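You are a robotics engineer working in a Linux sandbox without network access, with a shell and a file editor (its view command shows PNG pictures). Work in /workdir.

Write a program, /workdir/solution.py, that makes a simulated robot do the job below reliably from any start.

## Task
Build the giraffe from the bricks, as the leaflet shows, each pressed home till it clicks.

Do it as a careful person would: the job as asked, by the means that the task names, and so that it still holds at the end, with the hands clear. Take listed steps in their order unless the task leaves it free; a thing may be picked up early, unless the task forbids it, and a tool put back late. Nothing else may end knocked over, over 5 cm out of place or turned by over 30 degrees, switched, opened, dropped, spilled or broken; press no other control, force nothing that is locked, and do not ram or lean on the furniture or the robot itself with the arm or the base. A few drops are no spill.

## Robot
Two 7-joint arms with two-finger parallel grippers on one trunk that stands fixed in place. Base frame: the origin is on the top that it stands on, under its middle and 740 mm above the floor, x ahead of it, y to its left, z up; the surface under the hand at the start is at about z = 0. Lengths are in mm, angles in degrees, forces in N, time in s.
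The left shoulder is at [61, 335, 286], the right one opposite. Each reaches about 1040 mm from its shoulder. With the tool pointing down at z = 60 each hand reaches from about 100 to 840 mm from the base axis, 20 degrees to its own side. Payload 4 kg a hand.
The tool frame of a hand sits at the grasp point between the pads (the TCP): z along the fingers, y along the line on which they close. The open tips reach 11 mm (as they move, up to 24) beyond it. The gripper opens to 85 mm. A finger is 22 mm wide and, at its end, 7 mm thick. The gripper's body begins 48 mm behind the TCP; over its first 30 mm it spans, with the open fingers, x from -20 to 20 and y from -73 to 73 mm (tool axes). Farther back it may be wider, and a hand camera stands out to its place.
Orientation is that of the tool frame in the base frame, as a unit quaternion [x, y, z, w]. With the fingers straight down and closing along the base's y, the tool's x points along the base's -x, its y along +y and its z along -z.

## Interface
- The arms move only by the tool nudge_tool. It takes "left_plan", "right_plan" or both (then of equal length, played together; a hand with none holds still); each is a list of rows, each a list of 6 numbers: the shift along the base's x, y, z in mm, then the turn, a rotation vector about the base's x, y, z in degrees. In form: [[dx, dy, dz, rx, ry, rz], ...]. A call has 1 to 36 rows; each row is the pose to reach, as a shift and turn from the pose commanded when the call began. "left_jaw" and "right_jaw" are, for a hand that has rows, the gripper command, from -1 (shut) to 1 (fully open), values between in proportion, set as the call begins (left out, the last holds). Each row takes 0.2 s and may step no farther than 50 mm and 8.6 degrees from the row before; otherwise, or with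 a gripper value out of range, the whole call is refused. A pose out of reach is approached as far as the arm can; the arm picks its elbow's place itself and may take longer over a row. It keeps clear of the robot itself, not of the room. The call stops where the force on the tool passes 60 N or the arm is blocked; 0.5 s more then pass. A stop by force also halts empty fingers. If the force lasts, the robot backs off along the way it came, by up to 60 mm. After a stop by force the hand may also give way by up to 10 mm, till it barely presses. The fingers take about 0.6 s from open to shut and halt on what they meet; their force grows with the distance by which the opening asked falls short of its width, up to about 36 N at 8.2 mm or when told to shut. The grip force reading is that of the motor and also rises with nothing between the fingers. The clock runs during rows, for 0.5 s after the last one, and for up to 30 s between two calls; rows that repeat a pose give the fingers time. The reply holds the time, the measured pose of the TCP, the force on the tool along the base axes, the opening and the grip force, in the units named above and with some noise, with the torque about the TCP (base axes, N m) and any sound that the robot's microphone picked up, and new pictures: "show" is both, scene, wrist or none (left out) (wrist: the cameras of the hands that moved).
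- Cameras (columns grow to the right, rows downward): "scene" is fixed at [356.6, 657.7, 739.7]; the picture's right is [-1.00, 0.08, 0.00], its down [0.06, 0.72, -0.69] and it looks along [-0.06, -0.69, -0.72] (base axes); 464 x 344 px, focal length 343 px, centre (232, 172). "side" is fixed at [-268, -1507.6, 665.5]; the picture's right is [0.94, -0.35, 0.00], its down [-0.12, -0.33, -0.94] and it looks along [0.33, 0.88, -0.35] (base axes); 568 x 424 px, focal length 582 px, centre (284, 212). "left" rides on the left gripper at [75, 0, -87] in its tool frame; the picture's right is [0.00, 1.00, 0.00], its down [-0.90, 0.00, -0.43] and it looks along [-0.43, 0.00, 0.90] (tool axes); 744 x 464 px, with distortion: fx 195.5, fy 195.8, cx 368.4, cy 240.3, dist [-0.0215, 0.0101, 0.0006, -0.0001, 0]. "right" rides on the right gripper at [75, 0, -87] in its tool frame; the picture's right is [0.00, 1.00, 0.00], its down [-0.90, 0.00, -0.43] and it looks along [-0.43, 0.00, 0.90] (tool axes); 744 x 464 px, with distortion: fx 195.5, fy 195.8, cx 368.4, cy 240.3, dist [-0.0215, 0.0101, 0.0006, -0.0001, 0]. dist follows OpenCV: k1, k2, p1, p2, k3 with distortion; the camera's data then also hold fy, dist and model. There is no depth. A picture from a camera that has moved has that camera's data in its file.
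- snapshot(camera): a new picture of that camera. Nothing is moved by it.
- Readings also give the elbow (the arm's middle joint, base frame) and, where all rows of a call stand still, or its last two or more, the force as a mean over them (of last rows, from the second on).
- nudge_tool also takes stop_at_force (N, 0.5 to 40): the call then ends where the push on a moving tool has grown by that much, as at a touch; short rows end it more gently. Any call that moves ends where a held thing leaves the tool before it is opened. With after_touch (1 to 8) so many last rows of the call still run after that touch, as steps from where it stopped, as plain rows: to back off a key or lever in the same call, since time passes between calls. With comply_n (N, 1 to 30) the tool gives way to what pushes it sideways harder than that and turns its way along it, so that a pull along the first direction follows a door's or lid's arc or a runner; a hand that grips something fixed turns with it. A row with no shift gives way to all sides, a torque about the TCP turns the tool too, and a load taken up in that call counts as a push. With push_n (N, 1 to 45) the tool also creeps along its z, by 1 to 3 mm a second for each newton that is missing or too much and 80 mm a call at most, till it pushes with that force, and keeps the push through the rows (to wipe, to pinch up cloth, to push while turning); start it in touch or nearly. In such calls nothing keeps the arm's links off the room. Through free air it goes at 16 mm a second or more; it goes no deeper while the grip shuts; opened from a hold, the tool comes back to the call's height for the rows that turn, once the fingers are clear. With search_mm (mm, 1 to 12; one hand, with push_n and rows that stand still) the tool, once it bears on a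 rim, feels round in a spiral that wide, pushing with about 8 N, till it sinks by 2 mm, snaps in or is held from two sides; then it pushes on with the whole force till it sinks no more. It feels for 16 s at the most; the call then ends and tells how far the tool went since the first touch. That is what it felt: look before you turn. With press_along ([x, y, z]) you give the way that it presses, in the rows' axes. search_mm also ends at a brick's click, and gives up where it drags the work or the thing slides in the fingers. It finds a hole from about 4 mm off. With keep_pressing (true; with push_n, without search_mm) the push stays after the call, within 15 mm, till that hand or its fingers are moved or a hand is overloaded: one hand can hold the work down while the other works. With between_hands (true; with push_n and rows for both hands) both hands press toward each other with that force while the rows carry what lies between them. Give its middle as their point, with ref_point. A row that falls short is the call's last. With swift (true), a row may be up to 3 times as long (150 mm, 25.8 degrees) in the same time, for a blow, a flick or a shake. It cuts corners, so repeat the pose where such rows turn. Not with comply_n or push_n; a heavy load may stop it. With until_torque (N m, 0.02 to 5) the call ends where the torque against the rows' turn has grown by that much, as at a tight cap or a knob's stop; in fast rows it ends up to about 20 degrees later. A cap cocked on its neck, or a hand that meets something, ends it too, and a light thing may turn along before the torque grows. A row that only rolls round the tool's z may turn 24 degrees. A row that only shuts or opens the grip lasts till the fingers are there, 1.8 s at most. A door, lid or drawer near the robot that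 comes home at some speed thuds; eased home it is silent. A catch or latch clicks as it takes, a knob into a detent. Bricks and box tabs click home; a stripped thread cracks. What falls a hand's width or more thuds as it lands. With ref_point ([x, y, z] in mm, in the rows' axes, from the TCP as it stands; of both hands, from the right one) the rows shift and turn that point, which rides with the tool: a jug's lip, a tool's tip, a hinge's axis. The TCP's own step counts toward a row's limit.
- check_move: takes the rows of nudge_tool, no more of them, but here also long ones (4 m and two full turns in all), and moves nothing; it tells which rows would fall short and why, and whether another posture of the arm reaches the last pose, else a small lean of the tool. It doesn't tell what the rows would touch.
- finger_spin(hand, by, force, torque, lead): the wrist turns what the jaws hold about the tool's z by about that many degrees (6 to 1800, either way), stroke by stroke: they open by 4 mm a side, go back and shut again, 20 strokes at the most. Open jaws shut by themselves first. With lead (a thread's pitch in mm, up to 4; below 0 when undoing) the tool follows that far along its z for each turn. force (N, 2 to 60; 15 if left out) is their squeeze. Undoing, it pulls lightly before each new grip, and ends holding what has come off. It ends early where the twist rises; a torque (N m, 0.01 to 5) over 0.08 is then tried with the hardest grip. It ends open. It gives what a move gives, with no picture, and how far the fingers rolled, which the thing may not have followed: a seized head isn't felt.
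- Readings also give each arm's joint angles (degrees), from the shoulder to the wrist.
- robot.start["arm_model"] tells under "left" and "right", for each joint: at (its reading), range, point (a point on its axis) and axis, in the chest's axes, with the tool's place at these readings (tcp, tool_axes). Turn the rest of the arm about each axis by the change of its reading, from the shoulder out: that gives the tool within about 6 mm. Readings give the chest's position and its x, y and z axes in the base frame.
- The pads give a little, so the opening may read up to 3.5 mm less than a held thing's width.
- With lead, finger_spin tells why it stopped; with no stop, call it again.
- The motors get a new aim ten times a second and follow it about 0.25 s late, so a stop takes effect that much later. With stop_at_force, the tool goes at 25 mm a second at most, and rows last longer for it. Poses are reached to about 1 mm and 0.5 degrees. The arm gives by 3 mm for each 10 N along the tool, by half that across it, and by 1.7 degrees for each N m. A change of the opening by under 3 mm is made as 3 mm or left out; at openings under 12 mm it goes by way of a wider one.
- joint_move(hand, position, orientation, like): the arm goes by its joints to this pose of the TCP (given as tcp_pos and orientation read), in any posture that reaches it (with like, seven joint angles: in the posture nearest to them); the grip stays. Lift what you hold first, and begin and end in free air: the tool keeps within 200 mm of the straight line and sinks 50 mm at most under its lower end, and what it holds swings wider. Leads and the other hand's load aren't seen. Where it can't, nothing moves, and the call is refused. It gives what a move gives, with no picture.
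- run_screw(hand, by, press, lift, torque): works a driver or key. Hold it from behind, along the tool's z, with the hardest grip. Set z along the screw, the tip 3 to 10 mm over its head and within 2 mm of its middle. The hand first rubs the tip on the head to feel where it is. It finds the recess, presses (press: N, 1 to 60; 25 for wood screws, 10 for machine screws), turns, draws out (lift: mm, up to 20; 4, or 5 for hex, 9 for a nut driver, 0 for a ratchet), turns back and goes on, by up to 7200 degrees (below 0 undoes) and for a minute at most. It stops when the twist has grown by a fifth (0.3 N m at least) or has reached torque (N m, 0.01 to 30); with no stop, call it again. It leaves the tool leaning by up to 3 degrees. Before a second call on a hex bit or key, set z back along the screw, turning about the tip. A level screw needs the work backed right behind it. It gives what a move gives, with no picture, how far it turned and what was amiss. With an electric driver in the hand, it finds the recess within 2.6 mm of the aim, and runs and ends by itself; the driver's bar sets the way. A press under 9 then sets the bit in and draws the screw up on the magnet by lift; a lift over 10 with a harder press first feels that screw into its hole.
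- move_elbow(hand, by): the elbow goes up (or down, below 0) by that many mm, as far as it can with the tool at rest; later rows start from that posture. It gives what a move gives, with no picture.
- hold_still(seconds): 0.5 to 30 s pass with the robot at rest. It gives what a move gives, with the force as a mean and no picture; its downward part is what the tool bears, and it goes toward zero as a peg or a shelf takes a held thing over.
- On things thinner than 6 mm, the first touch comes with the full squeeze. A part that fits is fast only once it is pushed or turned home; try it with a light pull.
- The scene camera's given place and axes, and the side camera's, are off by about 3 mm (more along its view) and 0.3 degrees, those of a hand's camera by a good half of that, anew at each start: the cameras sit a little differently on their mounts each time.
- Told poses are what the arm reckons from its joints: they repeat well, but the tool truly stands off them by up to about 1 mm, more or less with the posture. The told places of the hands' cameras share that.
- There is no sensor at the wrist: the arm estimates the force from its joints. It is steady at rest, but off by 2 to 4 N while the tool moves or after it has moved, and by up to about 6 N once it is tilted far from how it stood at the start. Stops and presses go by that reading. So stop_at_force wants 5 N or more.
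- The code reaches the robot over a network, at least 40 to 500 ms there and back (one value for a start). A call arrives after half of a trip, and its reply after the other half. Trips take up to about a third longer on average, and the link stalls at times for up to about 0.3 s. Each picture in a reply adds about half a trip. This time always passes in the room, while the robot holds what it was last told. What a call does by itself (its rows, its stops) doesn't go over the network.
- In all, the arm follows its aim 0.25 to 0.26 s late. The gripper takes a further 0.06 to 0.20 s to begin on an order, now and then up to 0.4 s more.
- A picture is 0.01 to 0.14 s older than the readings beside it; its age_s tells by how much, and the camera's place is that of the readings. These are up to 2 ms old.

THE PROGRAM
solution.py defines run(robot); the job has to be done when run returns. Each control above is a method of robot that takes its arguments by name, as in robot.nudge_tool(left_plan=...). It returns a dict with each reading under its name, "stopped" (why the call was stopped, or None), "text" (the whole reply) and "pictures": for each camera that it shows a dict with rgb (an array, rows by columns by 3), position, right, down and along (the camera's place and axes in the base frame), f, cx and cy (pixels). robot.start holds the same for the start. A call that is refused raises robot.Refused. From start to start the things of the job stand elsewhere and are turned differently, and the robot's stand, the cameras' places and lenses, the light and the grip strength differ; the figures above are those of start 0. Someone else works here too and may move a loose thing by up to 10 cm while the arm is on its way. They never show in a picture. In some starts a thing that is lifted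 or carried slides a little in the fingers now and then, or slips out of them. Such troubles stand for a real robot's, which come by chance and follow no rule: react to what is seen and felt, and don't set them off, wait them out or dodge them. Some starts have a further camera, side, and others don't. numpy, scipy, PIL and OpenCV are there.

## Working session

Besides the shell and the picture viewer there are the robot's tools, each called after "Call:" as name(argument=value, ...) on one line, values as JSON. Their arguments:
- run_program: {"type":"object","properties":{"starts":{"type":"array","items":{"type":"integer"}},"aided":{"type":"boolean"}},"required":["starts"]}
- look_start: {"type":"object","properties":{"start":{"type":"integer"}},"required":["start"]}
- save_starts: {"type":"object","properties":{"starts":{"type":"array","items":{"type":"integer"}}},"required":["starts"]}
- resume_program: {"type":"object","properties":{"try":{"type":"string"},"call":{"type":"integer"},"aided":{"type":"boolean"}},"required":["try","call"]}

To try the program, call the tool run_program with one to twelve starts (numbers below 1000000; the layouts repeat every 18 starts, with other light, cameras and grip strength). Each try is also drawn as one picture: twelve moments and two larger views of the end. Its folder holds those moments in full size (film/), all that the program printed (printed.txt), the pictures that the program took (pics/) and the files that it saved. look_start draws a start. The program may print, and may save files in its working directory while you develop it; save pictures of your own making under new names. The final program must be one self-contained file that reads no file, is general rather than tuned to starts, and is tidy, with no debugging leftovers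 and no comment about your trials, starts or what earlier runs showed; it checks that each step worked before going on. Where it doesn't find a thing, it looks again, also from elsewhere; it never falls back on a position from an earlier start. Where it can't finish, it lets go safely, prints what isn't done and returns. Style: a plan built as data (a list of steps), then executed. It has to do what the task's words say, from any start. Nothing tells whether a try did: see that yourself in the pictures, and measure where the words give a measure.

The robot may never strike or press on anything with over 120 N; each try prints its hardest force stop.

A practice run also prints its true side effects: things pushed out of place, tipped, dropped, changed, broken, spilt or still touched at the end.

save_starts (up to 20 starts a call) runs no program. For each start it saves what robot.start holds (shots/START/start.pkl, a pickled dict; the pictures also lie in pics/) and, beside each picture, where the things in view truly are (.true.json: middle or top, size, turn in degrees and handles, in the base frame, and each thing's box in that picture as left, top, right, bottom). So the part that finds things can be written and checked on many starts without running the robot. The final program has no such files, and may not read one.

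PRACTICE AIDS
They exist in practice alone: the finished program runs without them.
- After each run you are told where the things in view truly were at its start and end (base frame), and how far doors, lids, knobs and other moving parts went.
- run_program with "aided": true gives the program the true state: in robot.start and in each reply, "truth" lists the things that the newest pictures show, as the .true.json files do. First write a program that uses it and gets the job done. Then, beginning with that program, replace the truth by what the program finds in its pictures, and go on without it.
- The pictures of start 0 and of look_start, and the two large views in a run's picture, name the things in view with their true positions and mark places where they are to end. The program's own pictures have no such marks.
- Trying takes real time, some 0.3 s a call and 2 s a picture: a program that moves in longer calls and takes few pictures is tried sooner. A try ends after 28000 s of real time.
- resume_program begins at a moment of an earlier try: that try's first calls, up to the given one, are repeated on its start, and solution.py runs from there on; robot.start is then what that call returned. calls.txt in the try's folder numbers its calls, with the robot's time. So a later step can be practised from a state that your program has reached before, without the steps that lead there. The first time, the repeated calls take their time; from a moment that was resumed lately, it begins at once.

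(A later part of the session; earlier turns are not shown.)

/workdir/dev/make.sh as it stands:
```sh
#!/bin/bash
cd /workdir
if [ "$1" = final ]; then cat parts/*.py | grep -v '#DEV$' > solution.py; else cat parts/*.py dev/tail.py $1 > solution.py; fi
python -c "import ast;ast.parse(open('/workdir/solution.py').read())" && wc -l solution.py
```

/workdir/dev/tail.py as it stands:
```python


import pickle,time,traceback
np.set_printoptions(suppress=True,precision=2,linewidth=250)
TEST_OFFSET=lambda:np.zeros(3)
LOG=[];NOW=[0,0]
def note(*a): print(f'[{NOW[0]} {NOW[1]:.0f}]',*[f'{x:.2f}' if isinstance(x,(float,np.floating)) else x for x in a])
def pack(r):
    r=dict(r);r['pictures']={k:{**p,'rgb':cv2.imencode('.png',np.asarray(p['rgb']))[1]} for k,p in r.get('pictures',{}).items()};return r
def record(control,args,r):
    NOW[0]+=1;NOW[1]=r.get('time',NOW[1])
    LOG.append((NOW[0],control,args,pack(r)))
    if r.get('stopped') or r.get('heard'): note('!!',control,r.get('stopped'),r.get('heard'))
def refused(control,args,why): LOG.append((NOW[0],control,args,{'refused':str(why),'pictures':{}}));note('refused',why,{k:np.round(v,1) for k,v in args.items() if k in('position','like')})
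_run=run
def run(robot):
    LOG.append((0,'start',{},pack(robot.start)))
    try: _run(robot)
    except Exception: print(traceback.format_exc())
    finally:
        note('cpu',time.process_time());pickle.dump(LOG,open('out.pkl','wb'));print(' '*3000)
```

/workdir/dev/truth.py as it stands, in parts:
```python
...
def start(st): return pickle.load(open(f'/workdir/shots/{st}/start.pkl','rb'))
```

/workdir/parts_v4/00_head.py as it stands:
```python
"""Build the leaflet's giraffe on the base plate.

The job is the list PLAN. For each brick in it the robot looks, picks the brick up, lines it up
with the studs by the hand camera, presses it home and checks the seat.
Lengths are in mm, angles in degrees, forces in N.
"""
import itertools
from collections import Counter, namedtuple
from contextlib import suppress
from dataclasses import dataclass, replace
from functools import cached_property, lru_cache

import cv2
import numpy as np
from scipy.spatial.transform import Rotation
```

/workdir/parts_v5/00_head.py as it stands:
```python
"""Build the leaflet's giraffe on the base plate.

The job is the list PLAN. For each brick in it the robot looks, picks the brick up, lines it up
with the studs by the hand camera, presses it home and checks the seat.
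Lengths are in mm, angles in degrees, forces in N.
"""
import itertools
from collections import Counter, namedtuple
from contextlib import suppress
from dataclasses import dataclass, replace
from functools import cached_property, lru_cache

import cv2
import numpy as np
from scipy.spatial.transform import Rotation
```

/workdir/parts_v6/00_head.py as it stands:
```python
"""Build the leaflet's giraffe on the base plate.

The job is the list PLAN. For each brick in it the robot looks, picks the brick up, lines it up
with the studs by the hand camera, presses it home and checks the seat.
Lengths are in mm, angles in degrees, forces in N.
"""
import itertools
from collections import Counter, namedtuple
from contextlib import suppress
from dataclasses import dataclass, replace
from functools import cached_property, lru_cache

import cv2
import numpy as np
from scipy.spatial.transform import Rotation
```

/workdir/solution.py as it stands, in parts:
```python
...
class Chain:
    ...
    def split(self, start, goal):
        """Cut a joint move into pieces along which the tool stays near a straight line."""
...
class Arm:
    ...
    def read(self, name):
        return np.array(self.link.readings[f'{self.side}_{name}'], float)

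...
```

```bash
cd /workdir; cat parts/30_view.py; sed -n 73,260p parts/45_find.py; cat parts/47_plate.py
```

```text
# ---------------------------------------------------------------------------------------------
# Pictures
# ---------------------------------------------------------------------------------------------

def ramp(x, low, high):
    return np.clip((x - low) / (high - low), 0, 1)


def sample(image, pixels):
    """Bilinear values of an image at pixel places of any shape; zero outside."""
    flat = np.asarray(pixels, np.float32).reshape(-1, 2)
    count = len(flat)
    grid = np.resize(flat, (count // 512 + 1, 512, 2))
    values = cv2.remap(image, grid, None, cv2.INTER_LINEAR, borderMode=cv2.BORDER_CONSTANT)
    return values.reshape(-1, *image.shape[2:])[:count].reshape(pixels.shape[:-1] + image.shape[2:])


class View:
    """One picture with its camera."""

    def __init__(self, picture):
        self.rgb = np.asarray(picture['rgb'], np.float32)
        axes = np.array([picture['right'], picture['down'], picture['along']]).T
        self.pose = Pose(np.array(picture['position'], float),
                         Rotation.from_matrix(axes).as_matrix())
        self.focal = np.array([picture['f'], picture.get('fy', picture['f'])])
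        self.centre = np.array([picture['cx'], picture['cy']]) - 0.5
        self.dist = np.array(picture.get('dist', np.zeros(5)), float)
        self.size = np.array(self.rgb.shape[1::-1])

    def project(self, points):
        local = (points - self.pose.p) @ self.pose.R
        depth = np.maximum(local[..., 2], 1e-3)
        x, y = np.clip(local[..., 0] / depth, -4, 4), np.clip(local[..., 1] / depth, -4, 4)
        k1, k2, p1, p2, k3 = self.dist
        r2 = x * x + y * y
        radial = 1 + r2 * (k1 + r2 * (k2 + r2 * k3))
        bent = np.stack([x * radial + 2 * p1 * x * y + p2 * (r2 + 2 * x * x),
                         y * radial + 2 * p2 * x * y + p1 * (r2 + 2 * y * y)], -1)
        return bent * self.focal + self.centre

    def meet(self, pixels, height):
        """Where the rays of these pixels meet the level plane at that height."""
        bent = (np.asarray(pixels, float).reshape(-1, 1, 2) - self.centre) / self.focal
        straight = cv2.undistortPoints(bent, np.eye(3), self.dist)[:, 0]
        rays = np.c_[straight, np.ones(len(straight))] @ self.pose.R.T
        return self.pose.p + rays * (height - self.pose.p[2]) / np.minimum(rays[:, 2:], -1e-3)

    @cached_property
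    def colours(self):
        """For each colour, how well each pixel fits it (0 to 1), judged against the table's wood."""
        smooth = cv2.GaussianBlur(self.rgb, (0, 0), 0.8)
        red, green, blue = cv2.split(np.log(smooth + 6))
        warm, deep = red - green, green - blue
        wood = (warm > 0.08) & (warm < 0.5) & (deep > 0.15) & (deep < 0.9) & (red > 4.2) & (red < 5.54)
        wood = wood if wood.any() else ~wood
        warm, deep, light = (plane - np.median(plane[wood]) for plane in (warm, deep, red))
        rust = cv2.GaussianBlur(warm - 0.42 * deep, (0, 0), 0.8)
        vivid = ramp(deep + light.clip(None, 0), 0.25, 0.6) * ramp(light, -1.1, -0.8)
        reddish = ramp(warm + smooth[..., 1] / 420, 0.49, 0.59)     # bright light pales the hue
        gleaming = ramp(light, 0.0, 0.2)
        lime = ramp(-warm, 0.14, 0.25) * ramp(warm, -0.8, -0.6) * ramp(deep + 0.4 * warm, 0.1, 0.35)
        chestnut = ramp(rust - 0.03 * ramp(light, -0.4, -0.1), 0.05, 0.13) * ramp(deep, -0.4, -0.25)
        olive = ramp(-rust, 0.1, 0.18) * ramp(warm, -0.3, -0.15) * ramp(-light, 0.45, 0.65)     # lit by the plate
        return {
            'yellow': vivid * (1 - reddish) * ramp(warm, -0.22, -0.12),
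            'orange': np.maximum(vivid * reddish, gleaming * ramp(rust, 0.08, 0.16)),
            'brown': (1 - vivid) * (1 - gleaming) * np.maximum(chestnut, olive * ramp(deep, 0.05, 0.2))
            * ramp(-deep, -1.1, -0.8),
            'lime': lime,
            'green': ramp(-warm, 0.35, 0.55) * (1 - lime),
            'paper': ramp(-deep, 0.15, 0.27) * ramp(light, -0.5, -0.2) * ramp(warm, -0.5, -0.35),
            'wood': ramp(-np.abs(rust), -0.12, -0.06) * ramp(-np.abs(deep), -0.25, -0.15)
            * ramp(light, -1.2, -0.9)}

    @cached_property
    def slopes(self):
        """The colour picture's derivatives along its columns and rows: 2 x 3 planes."""
        smooth = cv2.GaussianBlur(self.rgb, (0, 0), 0.6)
        return [cv2.Scharr(smooth, cv2.CV_32F, *order, scale=1 / 32) for order in ((1, 0), (0, 1))]

    @cached_property
    def grain(self):
        """The direction of edges as (cos, sin) of the doubled angle, long where they are clear."""
        dx, dy = self.slopes
        xx, yy, xy = (dx * dx).sum(2), (dy * dy).sum(2), (dx * dy).sum(2)
        floor = (2.0 + 0.02 * cv2.GaussianBlur(self.rgb.max(2), (0, 0), 2)) ** 2
        scale = floor + cv2.GaussianBlur(xx + yy, (0, 0), 1.2) / 2 + (xx + yy) / 2
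        return cv2.GaussianBlur(np.dstack([(xx - yy) / scale, 2 * xy / scale]), (0, 0), 0.6)


def search(score, best, stages):
    """Climb to the best parameters on ever finer grids; a stage is (steps, steps to each side)."""
    for steps, counts in stages:
        grid = np.array(list(itertools.product(*(range(-n, n + 1) for n in counts))))
        tried = best + grid * steps
        scores = score(tried)
        best = tried[scores.argmax()]
    return best, float(scores.max())


def spread_flat(points, params):
    """The points, turned about z and shifted along the table by each row (x, y, yaw)."""
    rots = Rotation.from_euler('z', params[:, 2], degrees=True).as_matrix()
    return points @ rots.transpose(0, 2, 1) + (params * [1, 1, 0])[:, None]



    def may_be_for(self, step):
        """Shapes are easily mistaken in a brick that has tipped over."""
        return self.is_for(step) or (self.colour == step.colour and not self.upright)


Guess = namedtuple('Guess', 'score shape pose')


def silhouette(view, points):
    """The mask of the pixels that a convex thing covers."""
    mask = np.zeros(view.rgb.shape[:2], np.uint8)
    outline = cv2.convexHull(np.int32(view.project(points).clip(-2000, 2000) * 16))
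    return cv2.fillConvexPoly(mask, outline, 1, shift=4) > 0


def blobs(mask):
    """The pixels of each patch in a mask."""
    mask = np.uint8(mask)
    mask = cv2.morphologyEx(mask, cv2.MORPH_CLOSE, np.ones((3, 3), np.uint8))
    mask = cv2.morphologyEx(mask, cv2.MORPH_OPEN, np.ones((3, 3), np.uint8))
    count, labels, stats, _ = cv2.connectedComponentsWithStats(mask)
    return [np.argwhere(labels == i)[:, ::-1] for i in range(1, count) if stats[i, cv2.CC_STAT_AREA] > 25]


def stencil(pixels, normals, size):
    """The grain that these edges would leave in a picture of that size."""
    doubled = np.c_[normals[:, 0] ** 2 - normals[:, 1] ** 2, 2 * normals[:, 0] * normals[:, 1]]
    spots = np.int32(np.round(pixels)).clip(0, size - 1)
    grain, weight = np.zeros((size[1], size[0], 2), np.float32), np.zeros(size[::-1], np.float32)
    np.add.at(grain, (spots[:, 1], spots[:, 0]), doubled)
    np.add.at(weight, (spots[:, 1], spots[:, 0]), 1)
    grain = cv2.GaussianBlur(grain, (0, 0), 0.9) / (cv2.GaussianBlur(weight, (0, 0), 0.9)[..., None] + 0.25)
    return grain / (np.linalg.norm(grain) + 1e-6)


def match(view, shape, pose, blob):
    """Shift a shape level to where, on or around a patch, it best explains the picture's edges."""
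    model = model_of(shape)
    seen = model.only(~hidden(model.points, pose.inverse().apply(view.pose.p), model.solids[:1]))
    pixels, normals = edge_pixels(view, seen, pose)
    corner = np.floor(pixels.min(0)) - 2
    size = np.int32(pixels.max(0) - corner + 4).clip(None, 300)
    margin = int(size.min() / 6) + 2
    low = np.minimum(blob.min(0), blob.max(0) - size) - margin
    high = np.maximum(blob.max(0), blob.min(0) + size) + margin
    window = np.float32(np.dstack(np.meshgrid(*map(np.arange, low, high))))
    planes = cv2.remap(view.grain, window, None, cv2.INTER_NEAREST), stencil(pixels - corner, normals, size)
    scores = cv2.matchTemplate(*(plane.reshape(len(plane), -1) for plane in planes), cv2.TM_CCORR)
    _, best, _, spot = cv2.minMaxLoc(scores[:, ::2].copy())
    middle = pose.apply(seen.points.mean(0))
    moved = view.meet(view.project(middle) + low + spot - corner, middle[2])[0]
    return Guess(best, shape, pose.shifted(moved - middle))


def evidence(view, model, pose, others):
    """How much of the picture's edges a model explains; edges that coincide count once."""
    pixels, normals = edge_pixels(view, visible(view, model, pose, others), pose)
    apart = ((pixels[:, None] - pixels) ** 2).sum(2)
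    weights = 1 / (np.exp(-apart / 4) * (normals @ normals.T) ** 2).sum(1)
    return float(weights @ agreement(view, pixels, normals) / np.sqrt(weights.sum() + 1))


def colour_of(view, mask):
    """The bricks' colour that prevails in a part of the picture, if any does. Deep shade looks brown."""
    share, name = max((view.colours[name][mask].mean(), name) for name in BRICK_COLOURS if name != 'brown')
    return name if share > 0.2 else 'brown' if view.colours['brown'][mask].mean() > 0.25 else None


def levelled(shape, pose):
    """A fitted pose without a tilt that is too small to be true."""
    up = max((rest.R[2] for rest in rests_of(shape)), key=lambda one: one @ pose.R[2])
    if up @ pose.R[2] < np.cos(np.radians(4.5)):
        return pose
    return pose.turned(Rotation.align_vectors([UP], [pose.R @ up])[0].as_matrix(), shape.height / 2 * UP)


def settled(shape, pose, way, supports):
    """The pose shifted along a downward way to where it rests on something; None if that is far."""
    shifts = np.outer(np.arange(-14, 14, 0.25), way / way[2])
    points = pose.apply(model_of(shape).points) + shifts[:, None]
    free = points[..., 2].min(1) > -0.15
    for box in supports:
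        if box.distance(pose.p) < 100:
            free &= Box(box.pose, box.half - [2.5, 2.5, 0]).distance(points).min(1) > -0.15
    return pose.shifted(shifts[free.argmax()]) if free.any() and not free[0] else None


def flat_guesses(view, blob, shapes, floor):
    """The likeliest ways for one of the shapes to lie flat at a patch; from afar, upright only."""
    place = view.meet(blob.mean(0), floor + 12)[0]
    close = np.linalg.norm(place - view.pose.p) < CLOSE_LOOK
    guesses = []
    for shape in shapes:
        for rest in rests_of(shape)[:None if close else 1]:
            period = 360 // len(shape.same_turns) if rest.R[2, 2] ** 2 > 0.99 else 360
            turns = [match(view, shape, Pose.flat(*place[:2], floor, yaw) @ rest, blob)
                     for yaw in range(0, period, 10 if shape.length == 2 else 6)]
            guesses += [guess for i, guess in enumerate(turns)
                        if guess.score >= max(turns[i - 1].score, turns[(i + 1) % len(turns)].score)]
    return guesses


def leaning_guess(view, blob, guess):
    """A guess tipped and turned, with its lowest point kept at its height, till it matches best."""
    hull = hull_of(guess.shape)
    floor = guess.pose.apply(hull)[:, 2].min()
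    axes = np.vstack([np.c_[COMPASS[::2], np.zeros(8)], UP / 2, -UP / 2])
    guess = guess._replace(score=0)
    for angle in (17, 11, 8, 6):
        poses = [guess.pose.turned(tip, hull.mean(0))
                 for tip in Rotation.from_rotvec(angle * axes, degrees=True).as_matrix()]
        poses = [pose.shifted((floor - pose.apply(hull)[:, 2].min()) * UP) for pose in poses]
        guess, = best_of([guess, *(match(view, guess.shape, pose, blob) for pose in poses)], 1)
    return guess


def longer_guesses(view, brick, shapes, others):
    """The long bricks of which a fitted one may be a part, or from which it may be off by whole studs."""
    spins = (0, 90) if brick.shape.length == 2 else (0,)
    for shape, spin, studs in itertools.product(shapes, spins, range(-2, 3)):
        if shape.length > 2:
            pose = brick.pose @ Pose.flat(0, 0, 0, spin) @ Pose.flat(studs * STUD_PITCH, 0)
            yield Guess(evidence(view, model_of(shape), pose, others), shape, pose)


def best_of(guesses, count):
    return sorted(guesses, key=lambda guess: -guess.score)[:count]


def fit_brick(view, blob, colour, guess, lean, supports, others):
    """The brick that a guess leads to, free to lean by so much; None where it can't be that."""
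    shape, model = guess.shape, model_of(guess.shape)
    pose, _ = refine(view, model, guess.pose, (3, 3, 2, lean, lean, 6), others)
    pose = settled(shape, pose, pose.apply(shape.height / 2 * UP) - view.pose.p, supports)
    if pose is None:
        return None
    pose, score = refine(view, model, pose, (2, 2, 1.5, lean, lean, 4), others)
    strength = evidence(view, model, pose, others)
    pose = settled(shape, levelled(shape, pose), -UP, supports)
    if pose is None:
        return None
    brick = Brick(colour, shape, pose, score, float(np.linalg.norm(pose.p - view.pose.p)))
    mask = silhouette(view, brick.hull)
    covered = mask[blob[:, 1], blob[:, 0]].mean()
    if covered < 0.25 or colour_of(view, mask) not in ((colour, None) if score > CLEAR_FIT else (colour,)):
        return None
    ground = (view.colours['wood'] + view.colours['green'])[mask].mean()
    brick.worth = strength * (1 + covered) * (2 - ground)
    return brick


def identify(view, blob, colour, shapes, supports, neighbours, others):
    """The brick that best explains a patch of colour, or None.

    It may lie on the table or on the supports, and lean on these or on its neighbours.
    """
    floors = {0.0} if not hidden(view.meet(blob.mean(0), 12), view.pose.p, others)[0] else set()
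    for box in supports:
        top = box.pose.p[2] + box.half[2]
        if box.distance(view.meet(blob.mean(0), top + 12))[0] < 17:
            floors.add(round(top, 1))
    guesses = [guess for floor in floors for guess in flat_guesses(view, blob, shapes, floor)]

    def touches(shape, pose, reach):
        points = pose.apply(model_of(shape).points)
        return any(body.distance(points).min() < reach for body in supports + neighbours)

    def fits(candidates, lean):
        return filter(None, (fit_brick(view, blob, colour, guess, lean, supports, others) for guess in candidates))

    found = list(fits(best_of(guesses, 6 + 3 * len(floors)), 0.6))
    leaning = [leaning_guess(view, blob, guess) for guess in best_of(guesses, 7)
               if np.linalg.norm(guess.pose.p - view.pose.p) < CLOSE_LOOK and touches(*guess[1:], 8)]
    found += [replace(brick, worth=brick.worth / 1.06) for brick in fits(leaning, 6)
              if touches(brick.shape, brick.pose, 4)]
    if found:
        best = max(found, key=lambda brick: brick.worth)
        found += fits(best_of(longer_guesses(view, best, shapes, others), 3), 0.6)
    return max(found, key=lambda brick: brick.worth, default=None)


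def rim_marks(outward, height):
    """Points round the plate, so far outside its rim."""
    x, y = PLATE.size[:2] / 2 + outward
    return np.array([(a, side * y, height) for a in np.linspace(-x, x, 13) for side in (-1, 1)]
                    + [(side * x, b, height) for b in np.linspace(-y, y, 9) for side in (-1, 1)])


def plate_outline(view, guess, others):
    """The plate's rough pose by its green on the wood, and how many points of its rim tell it."""
    contrast = view.colours['green'] - view.colours['wood']
    inner = np.vstack([rim_marks(-4, PLATE_HEIGHT), rim_marks(-20, PLATE_HEIGHT)[::2]])
    outer = rim_marks(7, 3)

    def score(params):
        inside, outside = (sample(contrast, view.project(spread_flat(marks, params))).sum(1)
                           for marks in (inner, outer))
        return inside - outside

    seeds = [] if guess is None else [(*guess.p[:2], guess.yaw)]
    for blob in sorted(blobs(view.colours['green'] > 0.4), key=len)[-3:]:
        spread = view.meet(blob[::len(blob) // 300 + 1], PLATE_HEIGHT)
        if not hidden(spread.mean(0)[None], view.pose.p, others)[0]:
            (x, y), _, yaw = cv2.minAreaRect(np.float32(spread[:, :2]))
            seeds += [(x, y, yaw), (x, y, yaw + 90)]
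    stages = [((8, 8, 3), (5, 5, 3)), ((2, 2, 1), (3, 3, 3))]
    found = [search(score, np.array(seed), stages) for seed in seeds]
    if not found:
        return None, 0.0
    (x, y, yaw), best = max(found, key=lambda one: one[1])
    if guess is not None:
        yaw += 180 * round((guess.yaw - yaw) / 180)
    return Pose.flat(x, y, 0, yaw), best


def best_rival(view, pose, others):
    """The pose one stud off that puts the most studs on green instead of on wood, and by how many."""
    contrast = view.colours['green'] - view.colours['wood']
    marks = np.vstack([studs_of(PLATE) + [x, y, 0] for x in (-3, 3) for y in (-3, 3)])

    def cover(one):
        points = one.apply(marks)
        return sample(contrast, view.project(points[~hidden(points, view.pose.p, others)])).sum() / 4

    rival = max((pose @ Pose.flat(*STUD_PITCH * way) for way in COMPASS[::4]), key=cover)
    return rival, cover(rival) - cover(pose)


def fit_plate(view, build, guess, others):
    """The exact pose of the plate with what stands on it, or None where it isn't seen well."""
    def fit(start, favour=0.0):
        pose, _ = slide(view, build, start, others, (1, 1, 1.5), (5, 5, 3))
        pose, _ = refine(view, build, pose, (5, 5, 3, 0.4, 0.4, 2), others)
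        pose, score = refine(view, build, pose, (2, 2, 2, 0.3, 0.3, 1), others, reaches=(1.2, 1.0, 1.0))
        return score + favour, pose

    rough, support = plate_outline(view, guess, others)
    if support < 45:    # with so little of the rim in sight, the studs can only confirm the guess
        score, pose = fit(guess) if guess is not None and support > 15 else (0, None)
        note('plate hidden', support, score, pose and pose.p)  #DEV
        return pose if score > 0.42 and gap(guess.p, pose.p) < 6 else None
    enough = 0.45 - support / 700
    fits = [fit(guess, 0.03)] if guess is not None and gap(guess.p, rough.p) < 50 else []
    for twist in (0, -1.5, 1.5):
        if not any(score > enough + 0.15 and gap(pose.p, rough.p) < 7 for score, pose in fits):
            fits.append(fit(rough @ Pose.flat(0, 0, 0, twist)))
    _, best = max(fits, key=lambda one: one[0])
    if guess is None or gap(guess.p, best.p) > 5:
        fits += [fit(best)] + [fit(best @ Pose.flat(*STUD_PITCH * way), -0.03) for way in COMPASS[::4]]
    score, best = max(fits, key=lambda one: one[0])
    rival, lead = best_rival(view, best, others)
    if lead > 0.5:
        score, best = max([(0.8 * score, best), fit(rival)], key=lambda one: one[0])
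        note('rival', lead, score)  #DEV
    note('plate', best.p, rotvec(best.R), support, score, np.array([s for s, _ in fits]))  #DEV
    unmoved = guess is not None and gap(guess.p, best.p) < 3 and gap(rough.p, best.p) < 6
    return best if score > enough - 0.1 * unmoved else None
```

```bash
cd /workdir; dev/make.sh final; python - <<'E'
import ast,re,collections
src=open('solution.py').read();t=ast.parse(src)
for i,l in enumerate(src.split('\n'),1):
    if len(l)>116: print(i,len(l))
names=collections.Counter(re.findall(r'[A-Za-z_]\w*',src))
defs=set()
for n in ast.walk(t):
    if isinstance(n,(ast.FunctionDef,ast.ClassDef)): defs.add(n.name)
    elif isinstance(n,ast.Name) and isinstance(n.ctx,ast.Store): defs.add(n.id)
    elif isinstance(n,ast.alias): defs.add(n.asname or n.name)
    elif isinstance(n,ast.Attribute) and isinstance(n.ctx,ast.Store): defs.add(n.attr)
print('once',[d for d in defs if names[d]==1])
import builtins
used={n.id for n in ast.walk(t) if isinstance(n,ast.Name) and isinstance(n.ctx,ast.Load)}
args={a.arg for n in ast.walk(t) if isinstance(n,ast.arguments) for a in n.args+n.kwonlyargs+[x for x in(n.vararg,n.kwarg) if x]}
print('undefined',used-defs-args-set(dir(builtins))-{n.name for n in ast.walk(t) if isinstance(n,ast.ExceptHandler)})
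for f in ast.walk(t):
    if isinstance(f,ast.FunctionDef):
        st={n.id for n in ast.walk(f) if isinstance(n,ast.Name) and isinstance(n.ctx,ast.Store)}|{a.arg for a in f.args.args}
        ld={n.id for n in ast.walk(f) if isinstance(n,ast.Name) and isinstance(n.ctx,ast.Load)}
        u=st-ld-{'_','self'}
        if u: print('unused local',f.name,u)
print(re.findall(r'.*(?:note\(|record\(|truth|DEV|TEST|start \d|trial).*',src))
print([src[:m.start()].count('\n') for m in re.finditer(r'\n\n\n\n',src)], [src[:m.start()].count('\n') for m in re.finditer(r'[^\n]\n\n(?:def |class |@|# ---)',src)])
E
grep -n "#" solution.py | grep -v -- "# ---" | cut -c1-150
```

```text
2260 solution.py
once ['__matmul__', '__str__']
undefined set()
[]
[] [14, 385]
18:# The plan
27:    length: int                 # studs along its x
30:    sloped: bool = False        # the slope runs down toward +x
55:    along: int          # its middle, in studs from the plate's middle
58:    hold_at: int = 0    # where to hold and press it, in studs from its own middle
92:# Geometry
184:# The robot's body: kinematics, clearance, routes
191:# Balls (x, y, z, radius) in the tool frame that cover the hand behind the fingers.
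385:# Pictures
443:        reddish = ramp(warm + smooth[..., 1] / 420, 0.49, 0.59)     # bright light pales the hue
447:        olive = ramp(-rust, 0.1, 0.18) * ramp(warm, -0.3, -0.15) * ramp(-light, 0.45, 0.65)     # lit by the plate
492:# The leaflet's stand and the walls, which the arms have to keep off
557:# Fitting the edges of a known shape to a picture
569:    solids: np.ndarray      # solid, face, (normal, distance from the origin)
747:# Finding the plate and the loose bricks
752:GOOD_FIT, CLEAR_FIT = 0.33, 0.5     # agreement of a model's edges with a picture
783:    score: float = 0.0          # how well its edges fitted the picture
784:    seen_from: float = 0.0      # the camera's distance then
785:    worth: float = 0.0          # how much of that picture it explained
1056:    if support < 45:    # with so little of the rim in sight, the studs can only confirm the guess
1076:# What is known of the table
1094:        self.plate_sure = False     # whether the plate can't be off by a whole stud
1095:        self.visited = []   # poses from which a hand has looked already; a new one shows more
1227:        for brick in stale:     # in glare or shade its colour may not show
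1292:# Ways to hold a brick
1302:    tool: Pose      # the tool in the brick's frame
1385:    if shape.sloped and not turns_needed(shape, up):    # the last resort: by its back and its low front lip
1398:# Commands to the arms
1403:SAG = 0.38      # mm by which the arm gives for each newton that it presses with
1449:        self.aim = self.pose        # the pose last commanded
1450:        self.retreat = None         # the way back into free air, while the hand is among the bricks
1451:        self.unreached = []         # poses that the robot would not take it to
1452:        self.camera_trim = 0.0      # by how much the camera sits farther along the tool than told
1529:# Choosing arm, grip and posture
1532:BACK_OFF = 55.0                             # between a brick and the pose from which the hand looks at it
1533:PLANNED_ROOM, LEAST_ROOM = 6.0, 2.5         # the gap between anything and the arm behind the fingers
1534:TAKING_ROOM, LEAVING_ROOM = 14.0, 10.0      # how much wider than the brick the fingers open
1554:    settles: Pose = None    # how it will lie on the table; None if it goes on its seat
1559:        hides_seat = self.grip.tool.inverse().p[0] > 8      # the brick juts out under the camera
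1692:# Doing the job
1695:PRESS_IN_HAND, PRESS_ON_TOP = 23.0, 46.0    # held by its sides, a brick slides under a harder push
1696:# Try by try: how far the brick is slid round on the studs, and about which point beside the aim.
1698:PUSHES = [(0, 0), (5, 0), (-5, 0), (0, 5), (0, -5)]     # try by try, beside the middle of the studs
1710:    held: Pose      # the brick in the tool frame
1740:        self.focus = np.array([300.0, 0.0, 0.0])    # where a search begins
1741:        self.brush = 0.0                            # grows while a brick can't be got at
```

```bash
cd /workdir; echo >> parts/00_head.py; echo >> parts/20_kin.py; dev/make.sh
```

```text
2305 solution.py
```

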